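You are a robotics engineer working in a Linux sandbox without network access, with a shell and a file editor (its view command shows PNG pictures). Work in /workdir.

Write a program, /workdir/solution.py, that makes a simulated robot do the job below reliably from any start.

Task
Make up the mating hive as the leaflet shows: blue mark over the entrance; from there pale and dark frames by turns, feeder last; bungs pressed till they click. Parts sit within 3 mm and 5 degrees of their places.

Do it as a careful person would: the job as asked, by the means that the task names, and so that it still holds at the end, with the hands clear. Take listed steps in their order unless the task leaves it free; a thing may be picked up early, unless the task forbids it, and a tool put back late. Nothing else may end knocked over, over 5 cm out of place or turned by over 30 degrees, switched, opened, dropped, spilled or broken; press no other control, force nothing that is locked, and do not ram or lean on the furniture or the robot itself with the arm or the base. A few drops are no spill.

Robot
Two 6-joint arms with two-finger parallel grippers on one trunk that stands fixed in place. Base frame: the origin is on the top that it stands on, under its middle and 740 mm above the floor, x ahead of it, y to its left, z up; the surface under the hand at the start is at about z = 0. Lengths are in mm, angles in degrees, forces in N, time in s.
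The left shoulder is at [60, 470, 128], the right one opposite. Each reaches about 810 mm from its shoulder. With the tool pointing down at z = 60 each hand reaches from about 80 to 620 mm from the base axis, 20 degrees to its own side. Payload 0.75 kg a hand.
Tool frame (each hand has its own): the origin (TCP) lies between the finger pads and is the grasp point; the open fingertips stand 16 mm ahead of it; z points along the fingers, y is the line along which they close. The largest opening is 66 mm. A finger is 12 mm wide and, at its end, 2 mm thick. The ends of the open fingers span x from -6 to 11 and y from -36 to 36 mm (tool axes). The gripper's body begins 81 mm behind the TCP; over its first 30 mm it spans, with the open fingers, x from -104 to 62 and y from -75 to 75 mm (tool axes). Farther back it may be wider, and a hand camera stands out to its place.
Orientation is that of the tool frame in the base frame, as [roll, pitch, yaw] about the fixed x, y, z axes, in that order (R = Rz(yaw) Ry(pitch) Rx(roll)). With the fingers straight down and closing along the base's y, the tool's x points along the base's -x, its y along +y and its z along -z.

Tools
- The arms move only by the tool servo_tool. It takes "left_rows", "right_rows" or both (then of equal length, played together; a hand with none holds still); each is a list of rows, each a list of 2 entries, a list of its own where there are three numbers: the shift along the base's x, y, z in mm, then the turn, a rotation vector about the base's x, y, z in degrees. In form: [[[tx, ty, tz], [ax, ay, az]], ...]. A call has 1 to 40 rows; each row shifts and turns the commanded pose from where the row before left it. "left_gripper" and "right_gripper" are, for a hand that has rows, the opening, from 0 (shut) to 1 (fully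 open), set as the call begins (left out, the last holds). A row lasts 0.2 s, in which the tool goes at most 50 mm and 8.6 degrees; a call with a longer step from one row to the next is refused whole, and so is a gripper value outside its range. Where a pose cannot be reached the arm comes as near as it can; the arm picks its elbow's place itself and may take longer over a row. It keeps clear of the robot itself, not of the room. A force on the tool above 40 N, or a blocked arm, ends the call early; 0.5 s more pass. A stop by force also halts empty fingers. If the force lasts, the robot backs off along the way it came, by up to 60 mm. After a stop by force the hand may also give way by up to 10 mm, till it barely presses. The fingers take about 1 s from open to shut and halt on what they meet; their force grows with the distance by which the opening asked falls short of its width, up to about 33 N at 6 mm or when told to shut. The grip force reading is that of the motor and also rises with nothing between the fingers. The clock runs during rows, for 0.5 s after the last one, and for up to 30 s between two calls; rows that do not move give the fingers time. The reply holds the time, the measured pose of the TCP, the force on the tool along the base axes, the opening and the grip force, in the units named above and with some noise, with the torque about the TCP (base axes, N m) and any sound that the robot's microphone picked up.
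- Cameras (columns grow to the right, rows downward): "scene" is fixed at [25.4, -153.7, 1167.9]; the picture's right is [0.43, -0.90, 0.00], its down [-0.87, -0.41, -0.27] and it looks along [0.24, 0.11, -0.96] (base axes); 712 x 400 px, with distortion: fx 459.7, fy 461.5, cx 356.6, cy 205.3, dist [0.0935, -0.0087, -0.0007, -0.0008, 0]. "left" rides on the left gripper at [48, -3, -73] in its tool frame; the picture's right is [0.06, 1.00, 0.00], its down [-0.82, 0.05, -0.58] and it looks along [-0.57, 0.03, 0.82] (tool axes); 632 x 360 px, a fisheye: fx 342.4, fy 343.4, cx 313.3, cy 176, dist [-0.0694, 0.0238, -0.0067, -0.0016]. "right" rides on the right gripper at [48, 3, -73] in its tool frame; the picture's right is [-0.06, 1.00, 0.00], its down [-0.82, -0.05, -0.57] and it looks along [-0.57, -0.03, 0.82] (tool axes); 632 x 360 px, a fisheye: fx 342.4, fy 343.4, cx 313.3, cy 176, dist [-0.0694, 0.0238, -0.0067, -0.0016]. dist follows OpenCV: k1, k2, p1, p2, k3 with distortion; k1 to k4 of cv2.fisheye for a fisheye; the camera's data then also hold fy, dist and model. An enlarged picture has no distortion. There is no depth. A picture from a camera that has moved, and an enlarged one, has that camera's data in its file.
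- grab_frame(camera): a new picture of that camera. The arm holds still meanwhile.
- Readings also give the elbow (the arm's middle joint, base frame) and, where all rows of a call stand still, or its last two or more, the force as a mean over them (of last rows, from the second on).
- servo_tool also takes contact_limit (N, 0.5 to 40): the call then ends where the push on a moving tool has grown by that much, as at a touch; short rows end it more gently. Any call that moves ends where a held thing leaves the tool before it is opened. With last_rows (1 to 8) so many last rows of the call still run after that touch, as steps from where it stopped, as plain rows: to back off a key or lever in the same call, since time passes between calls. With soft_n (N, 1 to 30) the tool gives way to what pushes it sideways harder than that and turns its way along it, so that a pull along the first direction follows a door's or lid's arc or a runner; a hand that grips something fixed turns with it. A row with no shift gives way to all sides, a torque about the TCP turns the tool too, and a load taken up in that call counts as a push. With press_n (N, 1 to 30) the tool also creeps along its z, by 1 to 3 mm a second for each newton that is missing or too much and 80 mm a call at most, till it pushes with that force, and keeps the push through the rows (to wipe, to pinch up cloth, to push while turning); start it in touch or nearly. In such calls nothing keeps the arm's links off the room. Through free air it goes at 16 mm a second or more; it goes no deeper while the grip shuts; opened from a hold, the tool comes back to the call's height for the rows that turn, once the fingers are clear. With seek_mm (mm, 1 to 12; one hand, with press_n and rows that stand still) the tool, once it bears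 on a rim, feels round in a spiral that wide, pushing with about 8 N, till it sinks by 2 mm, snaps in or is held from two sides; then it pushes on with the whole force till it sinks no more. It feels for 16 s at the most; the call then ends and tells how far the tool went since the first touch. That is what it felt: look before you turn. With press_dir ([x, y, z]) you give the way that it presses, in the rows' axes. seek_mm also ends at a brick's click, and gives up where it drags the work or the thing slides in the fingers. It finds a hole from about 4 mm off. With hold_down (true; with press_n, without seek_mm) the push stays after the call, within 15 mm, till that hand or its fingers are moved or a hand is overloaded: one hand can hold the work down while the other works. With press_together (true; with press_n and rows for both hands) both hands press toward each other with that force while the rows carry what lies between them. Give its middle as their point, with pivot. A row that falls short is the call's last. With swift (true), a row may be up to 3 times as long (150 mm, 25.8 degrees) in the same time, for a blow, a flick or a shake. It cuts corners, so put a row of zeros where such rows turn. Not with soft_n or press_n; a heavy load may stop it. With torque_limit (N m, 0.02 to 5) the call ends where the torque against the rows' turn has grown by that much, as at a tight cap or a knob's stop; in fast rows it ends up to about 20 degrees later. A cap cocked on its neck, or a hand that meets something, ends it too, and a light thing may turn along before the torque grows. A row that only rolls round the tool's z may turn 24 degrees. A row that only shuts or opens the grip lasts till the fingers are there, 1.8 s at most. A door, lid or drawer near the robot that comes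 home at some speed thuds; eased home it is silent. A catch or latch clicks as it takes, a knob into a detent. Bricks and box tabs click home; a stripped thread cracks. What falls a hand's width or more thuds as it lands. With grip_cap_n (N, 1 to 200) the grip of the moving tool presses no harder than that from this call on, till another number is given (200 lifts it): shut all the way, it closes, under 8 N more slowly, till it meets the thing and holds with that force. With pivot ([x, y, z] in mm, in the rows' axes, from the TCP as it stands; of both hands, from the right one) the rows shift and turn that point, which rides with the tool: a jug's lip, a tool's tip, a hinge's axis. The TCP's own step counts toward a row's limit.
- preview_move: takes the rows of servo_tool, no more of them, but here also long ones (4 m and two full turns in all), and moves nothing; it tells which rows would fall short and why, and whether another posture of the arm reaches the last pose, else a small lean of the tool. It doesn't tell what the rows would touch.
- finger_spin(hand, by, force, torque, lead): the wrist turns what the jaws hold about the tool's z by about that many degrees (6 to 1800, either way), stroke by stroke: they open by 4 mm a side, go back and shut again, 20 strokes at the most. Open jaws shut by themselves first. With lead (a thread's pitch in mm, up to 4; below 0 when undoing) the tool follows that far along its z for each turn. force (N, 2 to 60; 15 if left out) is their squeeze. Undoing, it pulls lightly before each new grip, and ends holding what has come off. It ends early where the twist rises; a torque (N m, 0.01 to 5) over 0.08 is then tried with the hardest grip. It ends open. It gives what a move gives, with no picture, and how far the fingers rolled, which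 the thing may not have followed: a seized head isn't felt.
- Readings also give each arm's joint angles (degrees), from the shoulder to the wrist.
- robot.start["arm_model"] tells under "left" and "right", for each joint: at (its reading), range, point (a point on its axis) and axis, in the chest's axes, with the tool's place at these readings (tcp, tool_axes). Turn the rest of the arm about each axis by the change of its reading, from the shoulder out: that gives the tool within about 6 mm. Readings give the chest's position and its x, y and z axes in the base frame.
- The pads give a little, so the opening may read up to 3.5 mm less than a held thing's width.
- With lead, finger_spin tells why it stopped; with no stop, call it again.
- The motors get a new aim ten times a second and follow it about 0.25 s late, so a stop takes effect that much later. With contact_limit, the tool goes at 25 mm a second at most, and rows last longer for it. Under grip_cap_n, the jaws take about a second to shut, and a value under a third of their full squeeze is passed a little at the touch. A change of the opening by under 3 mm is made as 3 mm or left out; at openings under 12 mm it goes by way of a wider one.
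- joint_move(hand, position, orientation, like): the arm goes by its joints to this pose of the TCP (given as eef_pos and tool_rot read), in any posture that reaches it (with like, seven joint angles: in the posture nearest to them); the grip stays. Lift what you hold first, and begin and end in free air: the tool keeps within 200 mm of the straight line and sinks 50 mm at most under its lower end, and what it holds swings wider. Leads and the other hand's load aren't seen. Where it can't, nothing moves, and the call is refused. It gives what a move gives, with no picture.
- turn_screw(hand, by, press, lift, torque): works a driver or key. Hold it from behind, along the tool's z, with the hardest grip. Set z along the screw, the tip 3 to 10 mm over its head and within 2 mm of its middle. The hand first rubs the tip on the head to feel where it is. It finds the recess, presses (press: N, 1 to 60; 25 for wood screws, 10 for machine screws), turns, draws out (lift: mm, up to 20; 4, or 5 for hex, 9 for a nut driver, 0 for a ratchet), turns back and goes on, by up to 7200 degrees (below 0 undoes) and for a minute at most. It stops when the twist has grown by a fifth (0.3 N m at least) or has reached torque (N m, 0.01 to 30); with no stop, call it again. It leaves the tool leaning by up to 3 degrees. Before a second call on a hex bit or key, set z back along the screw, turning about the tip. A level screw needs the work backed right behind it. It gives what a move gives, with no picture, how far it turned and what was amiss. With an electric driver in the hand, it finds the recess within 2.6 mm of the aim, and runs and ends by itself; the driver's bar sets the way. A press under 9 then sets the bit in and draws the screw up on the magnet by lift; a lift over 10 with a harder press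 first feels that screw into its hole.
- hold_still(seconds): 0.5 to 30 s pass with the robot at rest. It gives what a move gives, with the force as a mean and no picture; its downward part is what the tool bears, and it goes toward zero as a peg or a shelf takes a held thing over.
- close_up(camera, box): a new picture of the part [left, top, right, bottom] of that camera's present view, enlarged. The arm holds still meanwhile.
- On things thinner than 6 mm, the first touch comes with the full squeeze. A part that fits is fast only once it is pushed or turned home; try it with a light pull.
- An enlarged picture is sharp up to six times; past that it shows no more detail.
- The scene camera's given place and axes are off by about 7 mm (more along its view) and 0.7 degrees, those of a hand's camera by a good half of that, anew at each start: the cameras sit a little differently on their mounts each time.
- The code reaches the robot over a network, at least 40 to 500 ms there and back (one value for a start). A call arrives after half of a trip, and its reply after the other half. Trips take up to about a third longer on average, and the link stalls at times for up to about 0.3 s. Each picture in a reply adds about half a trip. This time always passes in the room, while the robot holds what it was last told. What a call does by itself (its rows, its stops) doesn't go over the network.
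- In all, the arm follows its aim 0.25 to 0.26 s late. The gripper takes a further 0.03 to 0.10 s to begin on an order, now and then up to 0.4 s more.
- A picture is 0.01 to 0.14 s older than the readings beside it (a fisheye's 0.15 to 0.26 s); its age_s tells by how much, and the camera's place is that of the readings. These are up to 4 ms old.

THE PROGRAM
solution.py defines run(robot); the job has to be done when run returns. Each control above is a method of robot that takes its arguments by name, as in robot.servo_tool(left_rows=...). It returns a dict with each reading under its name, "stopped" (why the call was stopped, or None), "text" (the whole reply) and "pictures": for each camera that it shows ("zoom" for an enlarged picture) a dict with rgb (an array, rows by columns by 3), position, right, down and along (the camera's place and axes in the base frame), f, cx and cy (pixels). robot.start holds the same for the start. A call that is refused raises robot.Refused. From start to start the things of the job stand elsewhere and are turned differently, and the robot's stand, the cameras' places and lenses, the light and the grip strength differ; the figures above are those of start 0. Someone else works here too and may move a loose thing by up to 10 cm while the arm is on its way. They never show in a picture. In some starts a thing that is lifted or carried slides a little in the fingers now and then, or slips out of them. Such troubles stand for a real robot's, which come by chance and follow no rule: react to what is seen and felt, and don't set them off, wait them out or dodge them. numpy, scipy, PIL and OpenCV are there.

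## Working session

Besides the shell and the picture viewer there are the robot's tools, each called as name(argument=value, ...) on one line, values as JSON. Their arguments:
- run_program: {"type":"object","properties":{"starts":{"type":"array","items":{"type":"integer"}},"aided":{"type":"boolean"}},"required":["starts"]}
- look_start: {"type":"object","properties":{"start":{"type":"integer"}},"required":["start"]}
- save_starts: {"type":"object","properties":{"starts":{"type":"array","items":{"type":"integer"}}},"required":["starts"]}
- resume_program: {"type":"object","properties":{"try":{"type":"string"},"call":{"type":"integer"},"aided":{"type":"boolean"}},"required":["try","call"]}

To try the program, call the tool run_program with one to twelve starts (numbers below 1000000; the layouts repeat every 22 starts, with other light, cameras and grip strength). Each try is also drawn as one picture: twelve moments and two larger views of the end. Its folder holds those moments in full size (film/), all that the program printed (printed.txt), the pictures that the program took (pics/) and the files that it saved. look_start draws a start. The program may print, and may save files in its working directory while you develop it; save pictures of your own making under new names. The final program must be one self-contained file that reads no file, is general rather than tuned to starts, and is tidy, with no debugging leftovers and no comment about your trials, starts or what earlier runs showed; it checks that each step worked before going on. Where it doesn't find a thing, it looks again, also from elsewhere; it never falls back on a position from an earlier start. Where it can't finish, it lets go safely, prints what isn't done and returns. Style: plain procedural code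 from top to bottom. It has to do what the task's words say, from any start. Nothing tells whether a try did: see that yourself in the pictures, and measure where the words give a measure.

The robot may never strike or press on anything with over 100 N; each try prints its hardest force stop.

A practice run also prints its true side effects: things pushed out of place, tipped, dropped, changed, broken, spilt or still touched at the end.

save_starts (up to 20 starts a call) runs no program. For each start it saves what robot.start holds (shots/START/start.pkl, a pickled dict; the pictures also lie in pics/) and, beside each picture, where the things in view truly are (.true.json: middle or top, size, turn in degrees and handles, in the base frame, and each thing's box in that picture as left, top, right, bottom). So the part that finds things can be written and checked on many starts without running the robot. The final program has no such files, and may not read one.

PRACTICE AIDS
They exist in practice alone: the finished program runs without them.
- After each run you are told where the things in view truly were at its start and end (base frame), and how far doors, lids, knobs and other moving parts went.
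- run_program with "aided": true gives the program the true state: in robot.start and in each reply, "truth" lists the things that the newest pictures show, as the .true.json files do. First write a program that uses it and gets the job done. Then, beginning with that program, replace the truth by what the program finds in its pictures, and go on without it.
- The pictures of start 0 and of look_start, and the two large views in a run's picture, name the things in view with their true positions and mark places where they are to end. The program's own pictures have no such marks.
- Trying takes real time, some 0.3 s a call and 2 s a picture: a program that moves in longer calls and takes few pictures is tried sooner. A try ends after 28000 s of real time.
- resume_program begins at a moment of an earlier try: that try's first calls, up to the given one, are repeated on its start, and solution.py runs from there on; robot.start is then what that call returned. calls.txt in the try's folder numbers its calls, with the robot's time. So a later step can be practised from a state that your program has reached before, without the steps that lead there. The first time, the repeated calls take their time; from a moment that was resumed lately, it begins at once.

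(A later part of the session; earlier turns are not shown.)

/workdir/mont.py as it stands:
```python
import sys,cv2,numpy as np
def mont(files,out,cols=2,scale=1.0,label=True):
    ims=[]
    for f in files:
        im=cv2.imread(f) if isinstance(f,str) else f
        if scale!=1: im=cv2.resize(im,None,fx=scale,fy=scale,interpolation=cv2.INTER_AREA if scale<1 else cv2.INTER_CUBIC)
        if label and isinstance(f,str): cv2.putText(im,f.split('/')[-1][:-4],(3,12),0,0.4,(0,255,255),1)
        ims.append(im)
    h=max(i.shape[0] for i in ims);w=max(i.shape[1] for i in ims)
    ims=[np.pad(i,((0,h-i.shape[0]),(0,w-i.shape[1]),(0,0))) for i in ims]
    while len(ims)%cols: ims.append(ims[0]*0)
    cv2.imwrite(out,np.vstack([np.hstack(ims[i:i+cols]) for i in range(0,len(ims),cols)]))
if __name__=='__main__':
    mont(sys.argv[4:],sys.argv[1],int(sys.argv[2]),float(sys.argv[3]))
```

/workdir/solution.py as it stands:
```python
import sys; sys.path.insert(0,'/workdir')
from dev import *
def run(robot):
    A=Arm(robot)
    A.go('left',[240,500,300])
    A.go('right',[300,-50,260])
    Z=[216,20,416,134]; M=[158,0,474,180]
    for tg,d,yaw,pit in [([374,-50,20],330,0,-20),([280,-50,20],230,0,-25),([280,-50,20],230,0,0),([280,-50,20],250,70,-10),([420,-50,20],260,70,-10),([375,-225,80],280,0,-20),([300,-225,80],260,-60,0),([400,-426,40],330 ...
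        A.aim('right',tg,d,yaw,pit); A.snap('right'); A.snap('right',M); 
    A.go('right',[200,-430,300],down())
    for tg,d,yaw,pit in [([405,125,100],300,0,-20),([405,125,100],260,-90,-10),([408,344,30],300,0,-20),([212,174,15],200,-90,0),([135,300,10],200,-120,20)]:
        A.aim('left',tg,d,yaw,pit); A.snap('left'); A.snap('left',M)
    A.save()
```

View /workdir/v/a.png

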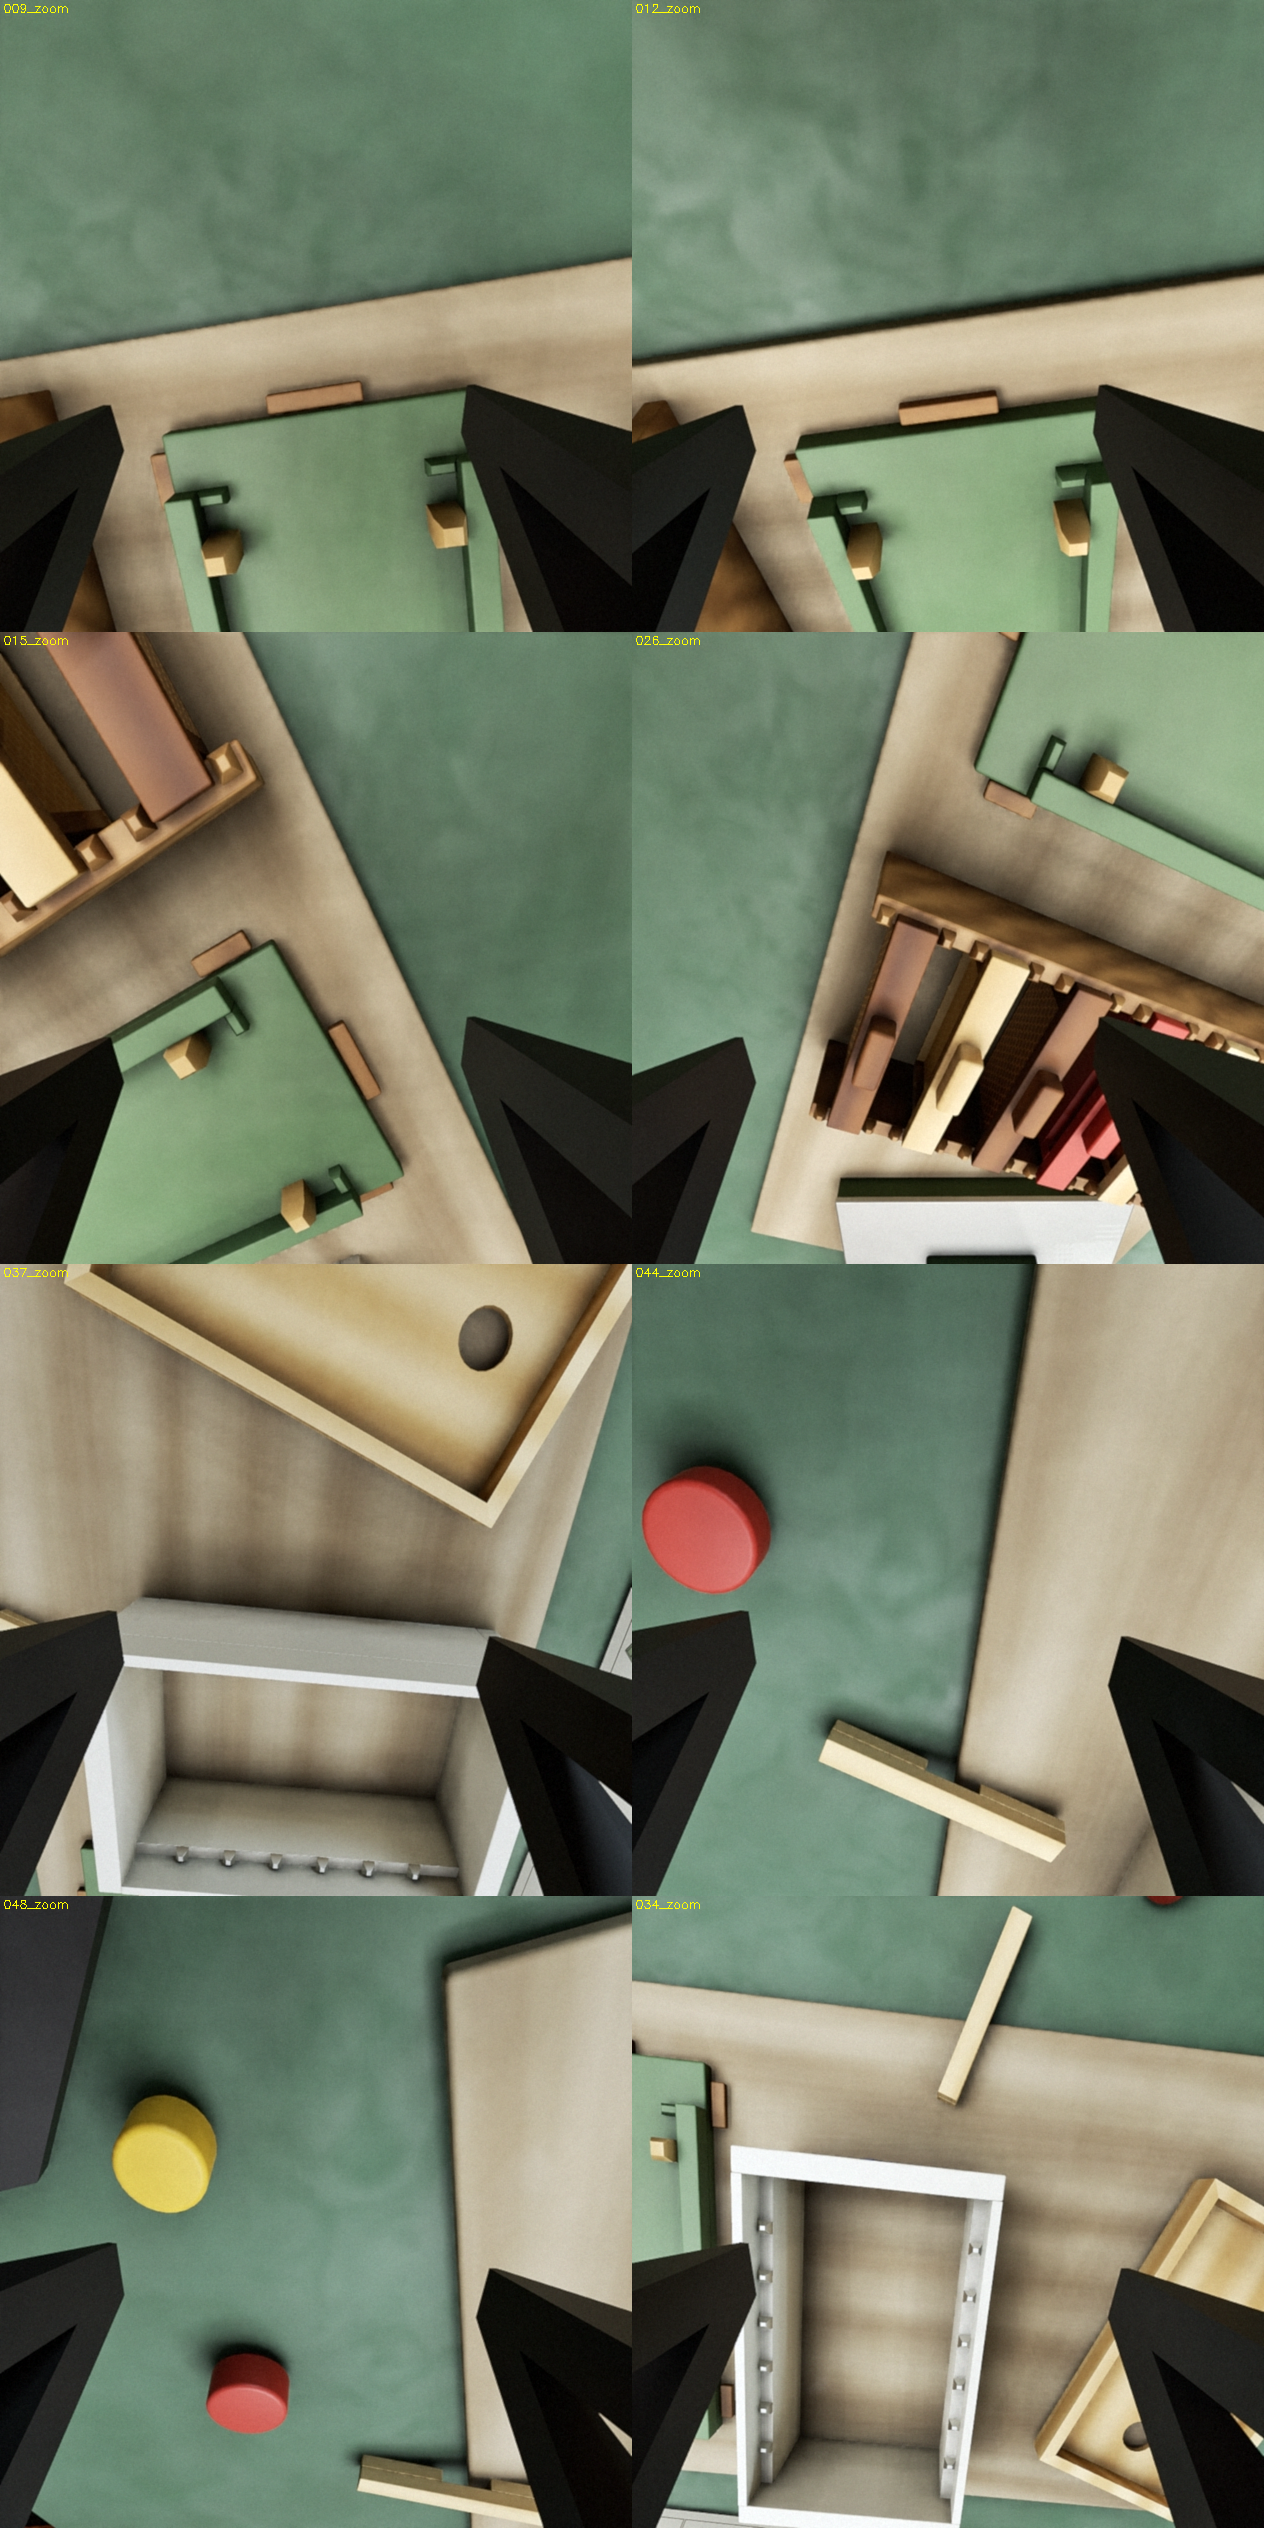

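```bash
cd /workdir; python3 mont.py v/a.png 2 0.9 shots/7/pics/000_scene.png shots/12/pics/000_scene.png shots/19/pics/000_scene.png shots/18/pics/000_scene.png
```

```text
(no output)
```

View /workdir/v/a.png

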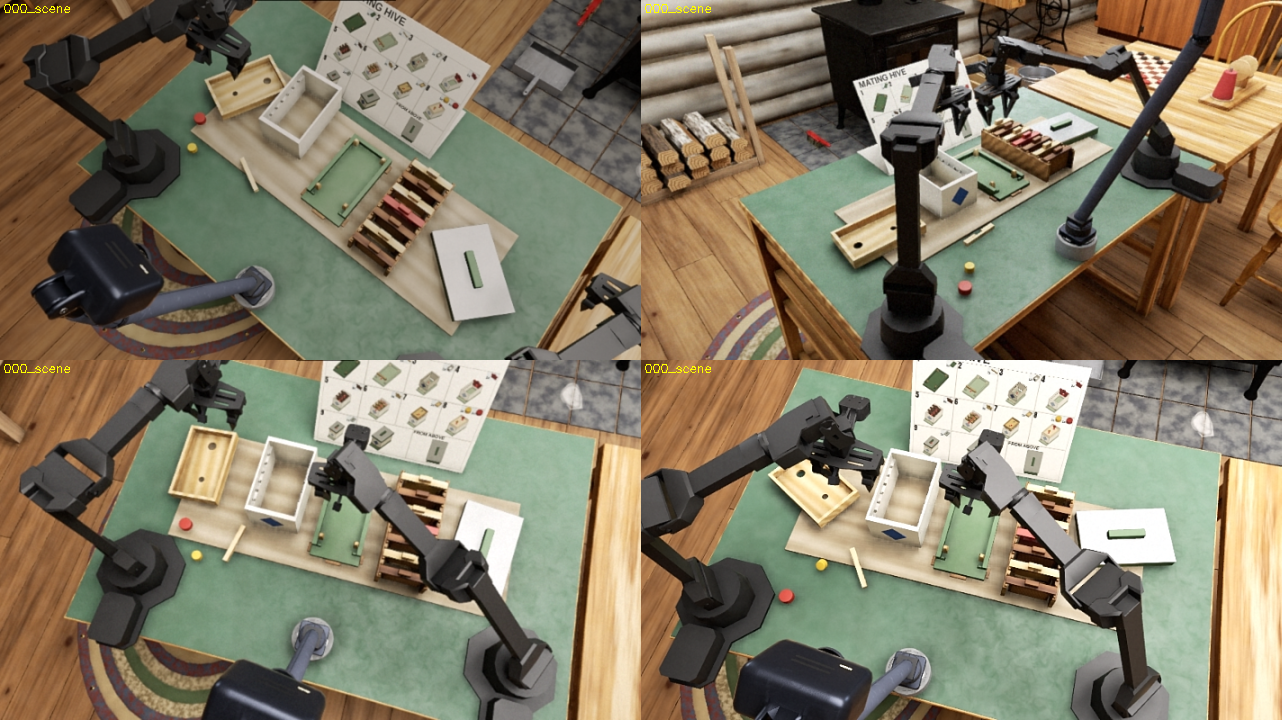

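```bash
mkdir -p /workdir/src; cd /workdir; cat > src/a_poses.py <<'E'
import cv2
import numpy as np
from scipy.spatial.transform import Rotation

DEG = np.pi / 180


# ---------------------------------------------------------------------------
# Poses: 4 x 4 matrices in mm. A twist is a shift and a turn (radians) about a pose's own origin.
# ---------------------------------------------------------------------------

def pose(place=(0, 0, 0), turn=None):
    out = np.eye(4)
    out[:3, 3] = place
    if turn is not None:
        out[:3, :3] = turn
    return out


def spin(axis, degrees):
    return Rotation.from_rotvec(np.eye(3)["xyz".index(axis)] * degrees * DEG).as_matrix()


def inverse(at):
    return pose(-at[:3, :3].T @ at[:3, 3], at[:3, :3].T)


def carry(at, points):
    return np.asarray(points, float) @ at[:3, :3].T + at[:3, 3]


def nudged(at, twist):
    return pose(at[:3, 3] + twist[:3], Rotation.from_rotvec(twist[3:]).as_matrix() @ at[:3, :3])


def shifted(at, by):
    return pose(at[:3, 3] + by, at[:3, :3])


def twist_to(goal, at):
    return np.r_[goal[:3, 3] - at[:3, 3], Rotation.from_matrix(goal[:3, :3] @ at[:3, :3].T).as_rotvec()]


def gap(one, other):
    """How far two poses are apart, in mm and in degrees."""
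    twist = twist_to(one, other)
    return np.linalg.norm(twist[:3]), np.linalg.norm(twist[3:]) / DEG


def yaw_of(at):
    return np.arctan2(at[1, 0], at[0, 0]) / DEG


def unit(vectors):
    return vectors / np.maximum(np.linalg.norm(vectors, axis=-1, keepdims=True), 1e-12)


def spread(shift, turn):
    """Standard deviations of a twist from mm and degrees, each one number or three."""
    return np.r_[np.broadcast_to(shift, 3), np.broadcast_to(turn, 3) * DEG]
E
cat > src/b_shapes.py <<'E'


# ---------------------------------------------------------------------------
# Shapes: unions of boxes (which may taper upward), with points along their visible edges.
# ---------------------------------------------------------------------------

FACES = [(0, 3, 2, 1), (4, 5, 6, 7), (0, 1, 5, 4), (1, 2, 6, 5), (2, 3, 7, 6), (3, 0, 4, 7)]
EDGES = [(0, 1, 0, 2), (1, 2, 0, 3), (2, 3, 0, 4), (3, 0, 0, 5), (4, 5, 1, 2), (5, 6, 1, 3),
         (6, 7, 1, 4), (7, 4, 1, 5), (0, 4, 2, 5), (1, 5, 2, 3), (2, 6, 3, 4), (3, 7, 4, 5)]


def box(x0, x1, y0, y1, z0, z1, taper=(0, 0, 0, 0)):
    """The eight corners of a box whose top is drawn in by taper at its x0, x1, y0 and y1 sides."""
    a, b, c, d = np.broadcast_to(taper, 4)
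    return np.array([(x0, y0, z0), (x1, y0, z0), (x1, y1, z0), (x0, y1, z0), (x0 + a, y0 + c, z1),
                     (x1 - b, y0 + c, z1), (x1 - b, y1 - d, z1), (x0 + a, y1 - d, z1)], float)


def mirrored(solids, axes):
    for axis in axes:
        flip = np.where(np.arange(3) == "xyz".index(axis), -1, 1)
        solids = solids + [solid * flip for solid in solids]
    return solids


def planes_of(solids):
    corners = np.array(solids)[:, FACES]
    normals = unit(np.cross(corners[:, :, 2] - corners[:, :, 0], corners[:, :, 3] - corners[:, :, 1]))
    outward = corners.mean(2) - np.array(solids).mean(1)[:, None]
    normals *= np.sign((normals * outward).sum(-1))[..., None]
    return np.concatenate([normals, -(normals * corners.mean(2)).sum(-1, keepdims=True)], -1)


def depth_in(planes, points):
    """How deep each point lies in the union of the solids; negative outside."""
    return -(np.einsum("sfk,nk->nsf", planes[..., :3], points) + planes[..., 3]).max(2).min(1)


def shape(solids, rings=(), drums=(), pitch=5.0):
    """rings are circles (x, y, z, radius); drums are cylinders about z (radius, z0, z1)."""
    points, ways, sources = [np.zeros((0, 3))], [np.zeros((0, 3))], [np.zeros((0, 4))]
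    planes = planes_of(solids) if solids else None
    for index, solid in enumerate(solids):
        for a, b, one, other in EDGES:
            length = np.linalg.norm(solid[b] - solid[a])
            if length < 3.5:
                continue
            count = max(2, int(round(length / pitch)))
            share = (np.arange(count) + 0.5) / count
            along = solid[a] + share[:, None] * (solid[b] - solid[a])
            first, second = planes[index, one, :3], planes[index, other, :3]
            filled = sum(depth_in(planes, along + 0.3 * side) > 0 for side in (first - second, second - first, first + second))
            real = filled % 2 == 0
            points.append(along[real])
            ways.append(np.tile((solid[b] - solid[a]) / length, (real.sum(), 1)))
            sources.append(np.c_[np.tile([index, a, b], (real.sum(), 1)), share[real]])
    solids, rings = list(solids), list(rings)
    for radius, z0, z1 in drums:
        rings += [(0, 0, z0, radius), (0, 0, z1, radius)]
        slab = box(-0.966 * radius, 0.966 * radius, -0.258 * radius, 0.258 * radius, z0, z1)
        solids += [slab @ spin("z", angle).T for angle in range(0, 180, 30)]
    for x, y, z, radius in rings:
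        angle = np.arange(32) * np.pi / 16
        points.append(np.c_[x + radius * np.cos(angle), y + radius * np.sin(angle), np.full(32, z)])
        ways.append(np.c_[-np.sin(angle), np.cos(angle), np.zeros(32)])
    corners = np.concatenate(solids)
    return {"planes": planes_of(solids), "solids": np.array(solids), "points": np.concatenate(points), "ways": np.concatenate(ways),
            "drums": drums, "low": corners.min(0), "high": corners.max(0), "sources": np.concatenate(sources)}
E
cat > src/d_vision.py <<'E'


# ---------------------------------------------------------------------------
# Pictures, and the fitting of shapes to their edges.
# ---------------------------------------------------------------------------

def to_pixels(view, points):
    """Pixels of points given in the camera's axes."""
    x, y, z = points[..., 0], points[..., 1], points[..., 2]
    if view["model"] == "fisheye":
        reach = np.maximum(np.hypot(x, y), 1e-9)
        angle = np.minimum(np.arctan2(reach, z), 1.3)
        scale = angle * np.polyval(np.r_[view["dist"][::-1], 1], angle ** 2) / reach
        x, y = x * scale, y * scale
    else:
        x, y = x / np.maximum(z, 1), y / np.maximum(z, 1)
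        if view["model"] == "radial":
            k1, k2, p1, p2, _ = view["dist"]
            r2 = np.minimum(x * x + y * y, 2)
            grow = 1 + k1 * r2 + k2 * r2 * r2
            x, y = x * grow + 2 * p1 * x * y + p2 * (r2 + 2 * x * x), y * grow + p1 * (r2 + 2 * y * y) + 2 * p2 * x * y
    return np.stack([view["f"] * x + view["cx"], view["fy"] * y + view["cy"]], -1)


def to_rays(view, pixels):
    """Unit rays in the camera's axes through pixels."""
    pixels = np.asarray(pixels, float).reshape(-1, 1, 2)
    matrix = np.array([[view["f"], 0, view["cx"]], [0, view["fy"], view["cy"]], [0, 0, 1]])
    if view["model"] == "fisheye":
        flat = cv2.fisheye.undistortPoints(pixels, matrix, np.array(view["dist"], float))
    else:
        flat = cv2.undistortPoints(pixels, matrix, np.array(view["dist"], float))
    return unit(np.c_[flat.reshape(-1, 2), np.ones(len(pixels))])


def make_view(picture):
    """A picture with its lens, the place that the robot gives for its camera, and its colour gradients."""
    view = {"model": picture.get("model", "plain"), "dist": np.array(picture.get("dist", np.zeros(5))), "f": picture["f"],
            "fy": picture.get("fy", picture["f"]), "cx": picture["cx"], "cy": picture["cy"]}
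    axes = Rotation.from_matrix(np.c_[picture["right"], picture["down"], picture["along"]]).as_matrix()
    view["given"] = pose(picture["position"], axes)
    view["rgb"] = cv2.GaussianBlur(picture["rgb"].astype(np.float32), (0, 0), 0.7)
    view["gx"] = cv2.Scharr(view["rgb"], cv2.CV_32F, 1, 0, scale=1 / 32)
    view["gy"] = cv2.Scharr(view["rgb"], cv2.CV_32F, 0, 1, scale=1 / 32)
    view["size"] = np.array(picture["rgb"].shape[1::-1])
    return view


def sample(image, pixels):
    flat = pixels.reshape(-1, 2).astype(np.float32)
    padded = np.zeros((-(-len(flat) // 1000) * 1000 or 1000, 2), np.float32)
    padded[:len(flat)] = flat
    values = cv2.remap(image, padded.reshape(-1, 1000, 2), None, cv2.INTER_LINEAR, borderMode=cv2.BORDER_CONSTANT)
    return values.reshape((-1,) + image.shape[2:])[:len(flat)].reshape(pixels.shape[:-1] + image.shape[2:])


def in_frame(view, pixels, margin=3):
    return ((pixels >= margin) & (pixels <= view["size"] - 1 - margin)).all(-1)


def hidden(eye, points, things):
    """Which points are screened from the eye by any of the things, each a shape and its pose."""
    out = np.zeros(len(points), bool)
    for form, at in things:
        back = inverse(at)
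        start, end = carry(back, points), carry(back, eye)
        run = end - start
        start = start + 0.5 * unit(run)
        with np.errstate(divide="ignore", invalid="ignore"):
            a, b = (form["low"] - start) / run, (form["high"] - start) / run
            near = np.flatnonzero(~out & (np.maximum(np.minimum(a, b).max(1), 0) < np.minimum(np.maximum(a, b).min(1), 1)))
            normals, offsets = form["planes"][..., :3].reshape(-1, 3), form["planes"][..., 3].ravel()
            height = (start[near] @ normals.T + offsets + 0.05).reshape(len(near), len(form["planes"]), 6)
            rate = (run[near] @ normals.T + 1e-9).reshape(height.shape)
            cross = -height / rate
        enter = np.maximum(np.where(rate < 0, cross, -np.inf).max(2), 0)
        leave = np.minimum(np.where(rate > 0, cross, np.inf).min(2), 1)
        out[near] = (enter < leave).any(1)
    return out


def outline(view, camera, form, at, screens):
    """The points and directions, in the shape's own axes, of its edges that this picture can show."""
    points, ways = form["points"], form["ways"]
    eye = carry(inverse(at), camera[:3, 3])
    for radius, z0, z1 in form["drums"]:
        side = np.arccos(min(radius / max(np.hypot(eye[0], eye[1]), 1e-6), 1))
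        for angle in np.arctan2(eye[1], eye[0]) + np.array([side, -side]) if side > 0.5 else ():
            heights = np.linspace(z0, z1, 7)[1:-1]
            points = np.r_[points, np.c_[np.full(5, radius * np.cos(angle)), np.full(5, radius * np.sin(angle)), heights]]
            ways = np.r_[ways, np.tile([0, 0, 1.0], (5, 1))]
    local = carry(inverse(camera) @ at, points)
    facing = np.abs((unit(points - eye) * ways).sum(1)) < 0.95
    kept = np.flatnonzero((local[:, 2] > 20) & facing & in_frame(view, to_pixels(view, local)))
    kept = kept[~hidden(camera[:3, 3], carry(at, points[kept]), [(form, at)] + screens)]
    return points[kept], ways[kept], kept


def traces(view, seen_from, points, ways):
    """Where edge points fall in the picture, and the edges' normals there."""
    local = carry(seen_from, points)
    pixels = to_pixels(view, local)
    tangents = unit(to_pixels(view, local + 0.5 * ways @ seen_from[:3, :3].T) - pixels)
    return pixels, tangents[:, ::-1] * [1, -1]


def find_edges(view, pixels, normals, reach):
    """For each point, the three best edges of like direction across it: their offsets in pixels and their merits."""
    steps = np.arange(-reach - 1, reach + 2)
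    tangents = normals[:, ::-1] * [1, -1]
    grid = pixels[:, None] + steps[:, None] * normals[:, None]
    gx, gy = (sum(sample(view[key], grid + side * tangents[:, None]) for side in (-1.5, 0, 1.5)) / 3 for key in ("gx", "gy"))
    across = np.linalg.norm(gx * normals[:, None, :1] + gy * normals[:, None, 1:], axis=2)
    along = np.linalg.norm(gx * tangents[:, None, :1] + gy * tangents[:, None, 1:], axis=2)
    before, middle, after = across[:, :-2], across[:, 1:-1], across[:, 2:]
    strength = np.maximum(middle - 2.0 * along[:, 1:-1] - 1.0, 0)
    merit = np.where((middle > before) & (middle >= after) & in_frame(view, grid[:, 1:-1], 2), strength / (strength + 4), 0)
    offsets = steps[1:-1] + 0.5 * (before - after) / np.minimum(before - 2 * middle + after, -1e-6)
    best = np.argsort(-merit * np.exp(-0.5 * (steps[1:-1] / reach) ** 2), axis=1)[:, :3]
    return np.clip(np.take_along_axis(offsets, best, 1), -reach - 1, reach + 1), np.take_along_axis(merit, best, 1)
E
cat > build.py <<'E'
import glob,sys
def build(out='hive.py',extra=()):
    s=''.join(open(f).read() for f in sorted(glob.glob('/workdir/src/*.py')))
    for f in extra: s+='\n\n'+open(f).read()
    open('/workdir/'+out,'w').write(s)
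if __name__=='__main__':
    build('hive.py')
    if len(sys.argv)>1: build('solution.py',[a for a in sys.argv[1:] if a!='-'])
E
cat > geo.py <<'E'
# parametric geometry, for measuring
from hive import *
P=dict(f_pl=10,f_rail=24,f_rw=12,f_x0=-87,f_sx0=-92,f_sx1=-87,f_sy=42,f_sz=21,f_px0=-74,f_px1=-62,f_qx0=94,f_qx1=106,f_py0=40,f_py1=52,f_pz=29,f_pt=3,f_pt2=3,
 b_end=12,b_side=12,b_top=6,b_ledge=84,b_pitch=26,b_pw=3,b_py0=53,b_py1=59,b_pz=93,b_pt=1.5,
 r_bar=7,r_tl=16,r_tw=5,r_th=12,r_cl=48,r_cw=7,
 c_rim=8,c_bot=8,c_fl=15,c_hx=62,c_hr=12,c_gx=-38,c_gr=8,
 o_h=28,o_hl=40,o_hw=9,k_n=13,k_h=7)
def solids(name,P):
    g=type('o',(),P)
    if name=='floor':
        return [box(-119,119,-65,65,0,g.f_pl),box(119-g.f_rw,119,-65+g.f_rw,65-g.f_rw,g.f_pl,g.f_rail)]+mirrored([box(g.f_x0,119,65-g.f_rw,65,g.f_pl,g.f_rail),
          box(g.f_sx0,g.f_sx1,g.f_sy,65-g.f_rw,g.f_pl,g.f_sz),box(g.f_px0,g.f_px1,g.f_py0,g.f_py1,g.f_pl,g.f_pz),box(g.f_px0,g.f_px1,g.f_py0,g.f_py1,g.f_pz,37,(g.f_pt,g.f_pt2,g.f_pt2,g.f_pt)),
          box(g.f_qx0,g.f_qx1,g.f_py0,g.f_py1,g.f_pl,g.f_pz),box(g.f_qx0,g.f_qx1,g.f_py0,g.f_py1,g.f_pz,37,(g.f_pt2,g.f_pt,g.f_pt2,g.f_pt))],'y'),[]
    if name=='body':
        e=103-g.b_end
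        return mirrored([box(e,103,-65,65,0,100)],'x')+mirrored([box(-e,e,65-g.b_side,65,0,g.b_ledge),box(-e,e,65-g.b_top,65,g.b_ledge,100)]+
          [box((i-2.5)*g.b_pitch-g.b_pw,(i-2.5)*g.b_pitch+g.b_pw,g.b_py0,g.b_py1,g.b_ledge,g.b_pz,g.b_pt) for i in range(6)],'y'),[]
    if name=='frame':
        t=85-g.r_th
        return [box(-9,9,-59,59,t-g.r_bar,t),box(-g.r_tw,g.r_tw,-g.r_tl,g.r_tl,t,85),box(-g.r_cw,g.r_cw,-g.r_cl,g.r_cl,0,t-g.r_bar)],[]
    if name=='cover':
        return [box(-103,103,-65,65,g.c_bot,g.c_fl)]+mirrored([box(103-g.c_rim,103,-65,65,g.c_fl,35)],'x')+mirrored([box(-103+g.c_rim,103-g.c_rim,65-g.c_rim,65,g.c_fl,35)],'y'),[(g.c_hx,0,g.c_fl,g.c_hr),(g.c_gx,0,g.c_fl,g.c_gr)]
    if name=='roof':
        return [box(-111.5,111.5,-73.5,73.5,0,g.o_h),box(-g.o_hl,g.o_hl,-g.o_hw,g.o_hw,g.o_h,46)],[]
    if name=='block':
        return [box(-6,6,-52,52,g.k_h,14)]+mirrored([box(-6,6,g.k_n,52,0,g.k_h)],'y'),[]
def draw(view,camera,things,scale=1,colour=(255,0,255)):
    im=cv2.resize(np.clip(view['rgb'],0,255).astype(np.uint8)[...,::-1],None,fx=scale,fy=scale,interpolation=cv2.INTER_CUBIC).copy()
    for i,(form,at) in enumerate(things):
        p,w,k=outline(view,camera,form,at,things[:i]+things[i+1:])
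        if not len(p): continue
        px,n=traces(view,inverse(camera)@at,p,w)
        for q in px: cv2.circle(im,tuple(np.round(((q+.5)*scale-.5)*16).astype(int)),14,colour,-1,cv2.LINE_AA,4)
    return im
def load(path):
    import json
    d=json.load(open(path[:-4]+'.json')); d['rgb']=cv2.imread(path)[...,::-1]
    return make_view(d)
E
python3 build.py; cat > t1.py <<'E'
from geo import *
from mont import mont
S={n:shape(*solids(n,P)) for n in('floor','body','frame','cover','roof','block')}
th=[(S['floor'],pose((374,-50,9))),(S['body'],pose((405,125,9))),(S['cover'],pose((408,344,9),spin('z',-21))),(S['roof'],pose((398,-426,9),spin('z',21)))]+[(S['frame'],pose((249+42*i,-225,13))) for i in range(7)]
ims=[]
for k in (8,9,10,11):
    v=load(f'runs/004_start0/pics/{k:03d}_zoom.png'); ims.append(draw(v,v['given'],th))
mont(ims,'v/a.png')
print({n:len(s['points']) for n,s in S.items()})
E
python3 t1.py
```

```text
{'floor': 731, 'body': 928, 'frame': 300, 'cover': 614, 'roof': 416, 'block': 124}
```

View /workdir/v/a.png

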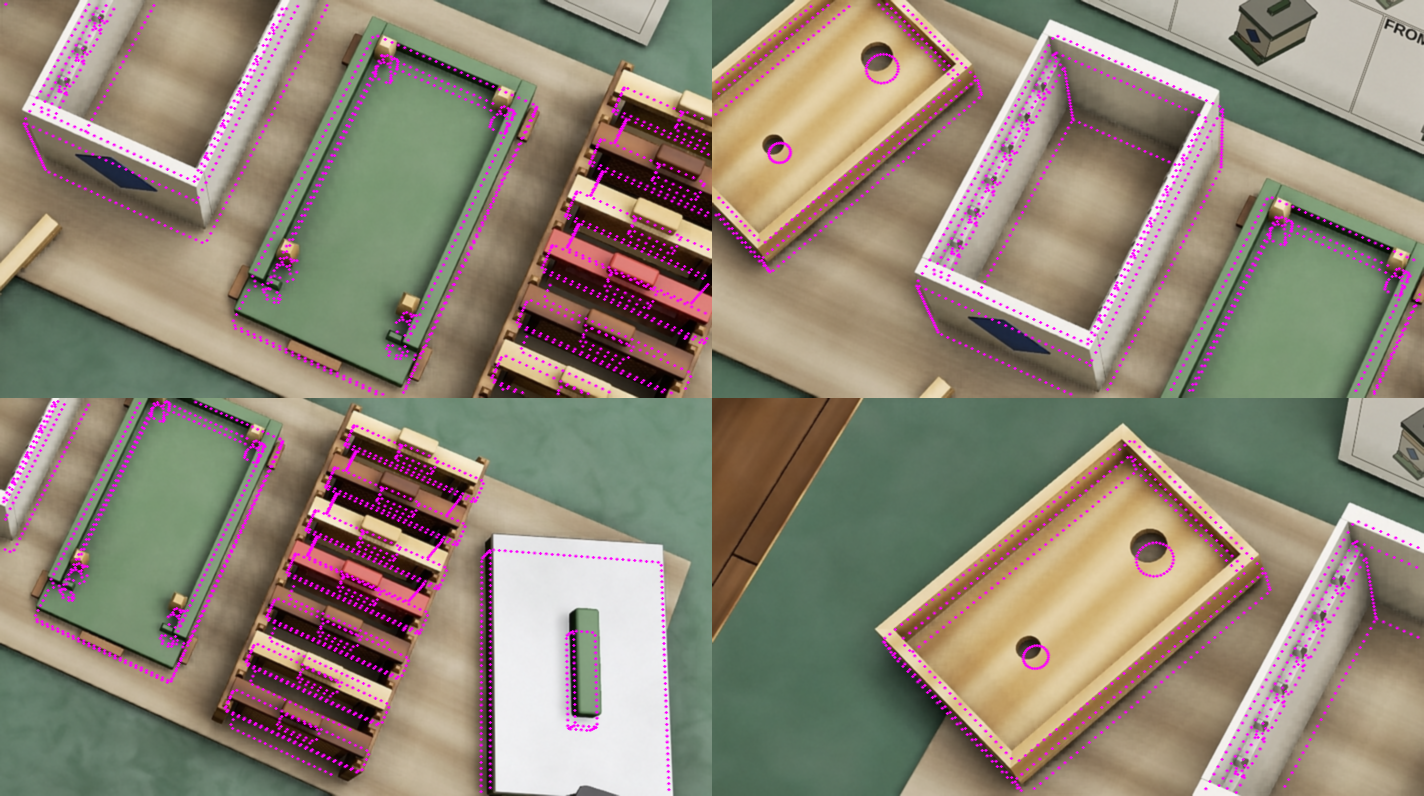

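```bash
cd /workdir; cat >> src/d_vision.py <<'E'


def item(at, doubt=None, form=None, seen=True):
    """A camera or a thing in a fit: its pose, how far that may be off (None: fixed), its shape, and whether its edges count."""
    return {"at": at, "guess": at, "doubt": doubt, "form": form, "seen": seen and form is not None}


def screens_for(items, name):
    return [(other["form"], other["at"]) for key, other in items.items() if key != name and other["form"] is not None]


def slopes(view, camera, at, points, normals):
    """For each edge point: its place, and how many pixels it moves across its edge for a millimetre along each base axis."""
    places = carry(at, points)
    local = carry(inverse(camera), places)
    moved = to_pixels(view, local[:, None] + 0.1 * camera[:3, :3]) - to_pixels(view, local)[:, None]
    return places, 10 * (moved * normals[:, None]).sum(2)


def fit(shots, items, reaches=(10, 6, 4, 3)):
    """Moves the items so that their edges meet those in the shots, each a view and the name of its camera.

    Each item then holds its new pose, its remaining doubt ("sigma"), and the share of its edges that was found ("score")."""
    free = [name for name, thing in items.items() if thing["doubt"] is not None]
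    slot = {name: slice(6 * i, 6 * i + 6) for i, name in enumerate(free)}
    firmness = np.concatenate([items[name]["doubt"] for name in free] + [np.ones(1)]) ** -2.0
    normal = np.diag(firmness)
    for round_number, reach in enumerate(reaches):
        if round_number % 2 == 0:
            edges = [(view, camera, name, outline(view, items[camera]["at"], thing["form"], thing["at"], screens_for(items, name)))
                     for view, camera in shots for name, thing in items.items() if thing["seen"]]
        rows, offsets, merits, owners = [np.zeros((0, len(firmness)))], [np.zeros((0, 3))], [np.zeros((0, 3))], []
        for view, camera, name, (points, ways, _) in edges:
            if len(points):
                pixels, normals = traces(view, inverse(items[camera]["at"]) @ items[name]["at"], points, ways)
                places, slope = slopes(view, items[camera]["at"], items[name]["at"], points, normals)
                row = np.zeros((len(points), len(firmness)))
                for key, sign in ((name, 1), (camera, -1)):
                    if key in slot:
                        row[:, slot[key]] = sign * np.c_[slope, np.cross(places - items[key]["at"][:3, 3], slope)]
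                offset, merit = find_edges(view, pixels, normals, reach)
                rows, offsets, merits = rows + [row], offsets + [offset], merits + [merit]
                owners += [(name, camera)] * len(points)
        rows, offsets, merits = np.concatenate(rows), np.concatenate(offsets), np.concatenate(merits)
        pull = np.concatenate([twist_to(items[name]["guess"], items[name]["at"]) for name in free] + [np.zeros(1)])
        step = np.zeros(len(firmness))
        for width in np.geomspace(reach / 2, max(reach / 4, 0.8), 5):
            likeness = merits * np.exp(-0.5 * ((offsets - (rows @ step)[:, None]) / width) ** 2)
            weights = likeness / (likeness.sum(1, keepdims=True) + 0.25) / (width ** 2 + 1.5)
            normal = (rows.T * weights.sum(1)) @ rows + np.diag(firmness)
            step = np.linalg.solve(normal, rows.T @ (weights * offsets).sum(1) + firmness * pull)
        for name in free:
            items[name]["at"] = nudged(items[name]["at"], step[slot[name]])
    found = (merits * np.exp(-0.5 * (offsets - (rows @ step)[:, None]) ** 2)).max(1)
    sigma = np.sqrt(np.diag(np.linalg.inv(normal)))
    for name, thing in items.items():
        own = np.array([name in owner for owner in owners], bool)
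        thing["count"], thing["score"] = int(own.sum()), found[own].sum() / max(own.sum(), 1)
        thing["sigma"] = sigma[slot[name]] if name in slot else np.zeros(6)
    return found.sum() - 0.2 * len(found) - 0.5 * (firmness * (pull - step) ** 2).sum()


def edge_distances(view):
    """For eight edge directions, each pixel's distance to the nearest edge of that direction."""
    if "distances" not in view:
        gx, gy = view["gx"], view["gy"]
        xx, yy, xy = (gx * gx).sum(2), (gy * gy).sum(2), (gx * gy).sum(2)
        angle = 0.5 * np.arctan2(cv2.blur(2 * xy, (3, 3)), cv2.blur(xx - yy, (3, 3)))
        size = np.sqrt(xx + yy) * 8
        ridge = cv2.Canny((size * np.cos(angle)).astype(np.int16), (size * np.sin(angle)).astype(np.int16), 30, 50, L2gradient=True) > 0
        turn = angle / np.pi * 8
        view["distances"] = np.stack([cv2.distanceTransform((~(ridge & (np.abs((turn - k + 4) % 8 - 4) < 0.9))).astype(np.uint8), cv2.DIST_L2, 3)
                                      for k in range(8)])
        view["nearness"] = {}
    return view["distances"]


def nearness(view, width):
    """Like edge_distances, as a reward that is the smaller the more such edges there are all around."""
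    distances = edge_distances(view)
    if width not in view["nearness"]:
        near = np.exp(-0.5 * (distances / width) ** 2)
        view["nearness"][width] = np.stack([layer - 0.7 * cv2.blur(layer, (12 * width + 9,) * 2) for layer in near])
    return view["nearness"][width]


def rewards(view, seen_from, points, ways, width):
    """The mean reward of edge points for each of many poses in the camera's axes."""
    turns = seen_from[:, :3, :3].transpose(0, 2, 1).astype(np.float32)
    local = points.astype(np.float32) @ turns + seen_from[:, None, :3, 3].astype(np.float32)
    pixels = to_pixels(view, local)
    tangents = to_pixels(view, local + ways.astype(np.float32) @ turns) - pixels
    layer = np.rint(np.arctan2(tangents[..., 1], tangents[..., 0]) / np.pi * 8 + 4).astype(int) % 8
    column, row = np.clip(np.rint(pixels), 0, view["size"] - 1).astype(int).transpose(2, 0, 1)
    return (nearness(view, width)[layer, row, column] * in_frame(view, pixels)).mean(1)


def many_nudged(at, twists):
    out = np.tile(np.eye(4), (len(twists), 1, 1))
    out[:, :3, :3] = Rotation.from_rotvec(twists[:, 3:]).as_matrix() @ at[:3, :3]
    out[:, :3, 3] = at[:3, 3] + twists[:, :3]
    return out


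def search(shots, items, name, tries=2500, keep=4):
    """The likeliest poses of one item (a camera or a thing) within its doubt, by a coarse match of edges."""
    random = np.random.default_rng(0)
    mover = items[name]
    groups = []
    for view, camera in shots:
        for key, thing in items.items():
            if thing["seen"] and name in (key, camera):
                points, ways, _ = outline(view, items[camera]["at"], thing["form"], thing["at"], screens_for(items, key))
                if len(points):
                    groups.append((view, camera, key, points, ways))
    total = sum(len(group[3]) for group in groups)
    if total < 8:
        return [mover["at"]]

    def judge(twists, width, budget):
        moved, value, stride = many_nudged(mover["at"], twists), 0, max(1, total // budget)
        for view, camera, key, points, ways in groups:
            seen_from = np.linalg.inv(moved) @ items[key]["at"] if camera == name else inverse(items[camera]["at"]) @ moved
            value = value + rewards(view, seen_from, points[::stride], ways[::stride], width) * len(points) / total
        return value - 0.003 * ((twists / mover["doubt"]) ** 2).sum(1)

    twists = random.normal(size=(tries, 6)) * mover["doubt"]
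    twists[0] = 0
    twists = twists[np.argsort(-judge(twists, 6, 120))[:20]]
    for width, scale in ((6, 0.25), (3, 0.15), (3, 0.1), (3, 0.06), (2, 0.04)):
        trials = twists[:, None] + random.normal(size=(len(twists), 40, 6)) * mover["doubt"] * scale * random.random((1, 40, 1)) * 1.5
        trials[:, 0] = twists
        values = judge(trials.reshape(-1, 6), width, 200).reshape(len(twists), 40)
        twists = trials[np.arange(len(twists)), values.argmax(1)]
    chosen = []
    for twist in twists[np.argsort(-values.max(1))]:
        if len(chosen) < keep and all(np.linalg.norm((twist - other) / mover["doubt"]) > 0.3 for other in chosen):
            chosen.append(twist)
    return list(many_nudged(mover["at"], np.array(chosen)))


def best_fit(shots, items, name, starts, reaches=(8, 5, 3)):
    """Fits from each of several poses of one item, and keeps the best outcome."""
    outcomes = []
    for start in starts:
        trial = {key: dict(thing) for key, thing in items.items()}
        trial[name]["at"] = start
        outcomes.append((fit(shots, trial, reaches), trial))
    value, trial = max(outcomes, key=lambda outcome: outcome[0])
    for key in items:
        items[key].update(trial[key])
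    return value
E
python3 build.py; cat > t2.py <<'E'
from geo import *
from mont import mont
import pickle,time
S={n:shape(*solids(n,P)) for n in('floor','body','frame','cover','roof','block')}
def world():
    w=dict(floor=item(pose((374,-50,9)),None,S['floor']),body=item(pose((405,125,9)),None,S['body']),cover=item(pose((408,344,9),spin('z',-21)),None,S['cover']),roof=item(pose((398,-426,9),spin('z',21)),None,S['roof']))
    for i in range(7): w[f'f{i}']=item(pose((249+42*i,-225,13)),None,S['frame'])
    w['rack']=item(np.eye(4),None,shape([box(228,522,-287,-163,9,78)]),seen=False)
    return w
if __name__=='__main__':
  L=pickle.load(open('runs/006_start0/log.pkl','rb'))['log']
  ims=[];out=[]
  for a,b in zip(L[::2],L[1::2]):
    va,vb=make_view(a['pic']),make_view(b['pic'])
    w=world(); w['cam']=item(va['given'],spread(6,3))
    t=time.time()
    sh=[(va,'cam'),(vb,'cam')]
    st=search(sh,w,'cam'); t1=time.time()
    v=best_fit(sh,w,'cam',st); 
    tw=twist_to(w['cam']['at'],va['given'])
    print(a['cam'],tw[:3].round(1),(tw[3:]/DEG).round(2),round(w['cam']['score'],2),w['cam']['count'],round(t1-t,1),round(time.time()-t1,1))
    ims.append(draw(va,w['cam']['at'],[(x['form'],x['at']) for x in w.values() if x['form']]))
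    out.append(w['cam']['at'])
  mont(ims,'v/a.png',3,0.75); pickle.dump(out,open('cams006.pkl','wb'))
E
python3 t2.py
```

```text
right [-1.5  7.7 10. ] [ 0.46  0.62 -4.73] 0.3 3240 0.5 0.5
right [-2.7 12.8  5.8] [-0.95  0.81 -5.09] 0.24 1473 0.4 0.3
right [-6.1  8.8  4. ] [ 2.22  0.96 -5.26] 0.25 2034 0.4 0.4
right [-11.1   3.5   7.6] [-0.09  0.47 -5.3 ] 0.38 1299 0.4 0.3
right [-7.6 -2.   1.5] [ 1.52  0.81 -4.96] 0.36 1665 0.4 0.4
right [-6.9 12.6  8.6] [-0.42 -0.47 -4.9 ] 0.42 2689 0.4 0.5
right [ 3.5  7.9 11.5] [ 2.05  0.22 -5.08] 0.37 2200 0.5 0.4
right [-4.8 14.4  8.7] [-0.77 -0.62 -5.02] 0.43 1755 0.4 0.4
left [-3.6 -2.4  0.1] [-0.56 -1.59  2.18] 0.37 3345 0.4 0.5
left [-3.2 -6.3  2.5] [-0.78 -1.73  1.74] 0.46 1723 0.4 0.4
left [-2.1 -0.2  0.7] [ 0.11 -2.12  1.93] 0.53 1255 0.4 0.3
left [-1.1 -4.2  1.8] [-1.21 -1.21  1.65] 0.31 583 0.4 0.2
left [-5.  -2.   0.6] [-0.29 -2.85  2.39] 0.14 757 0.3 0.3
```

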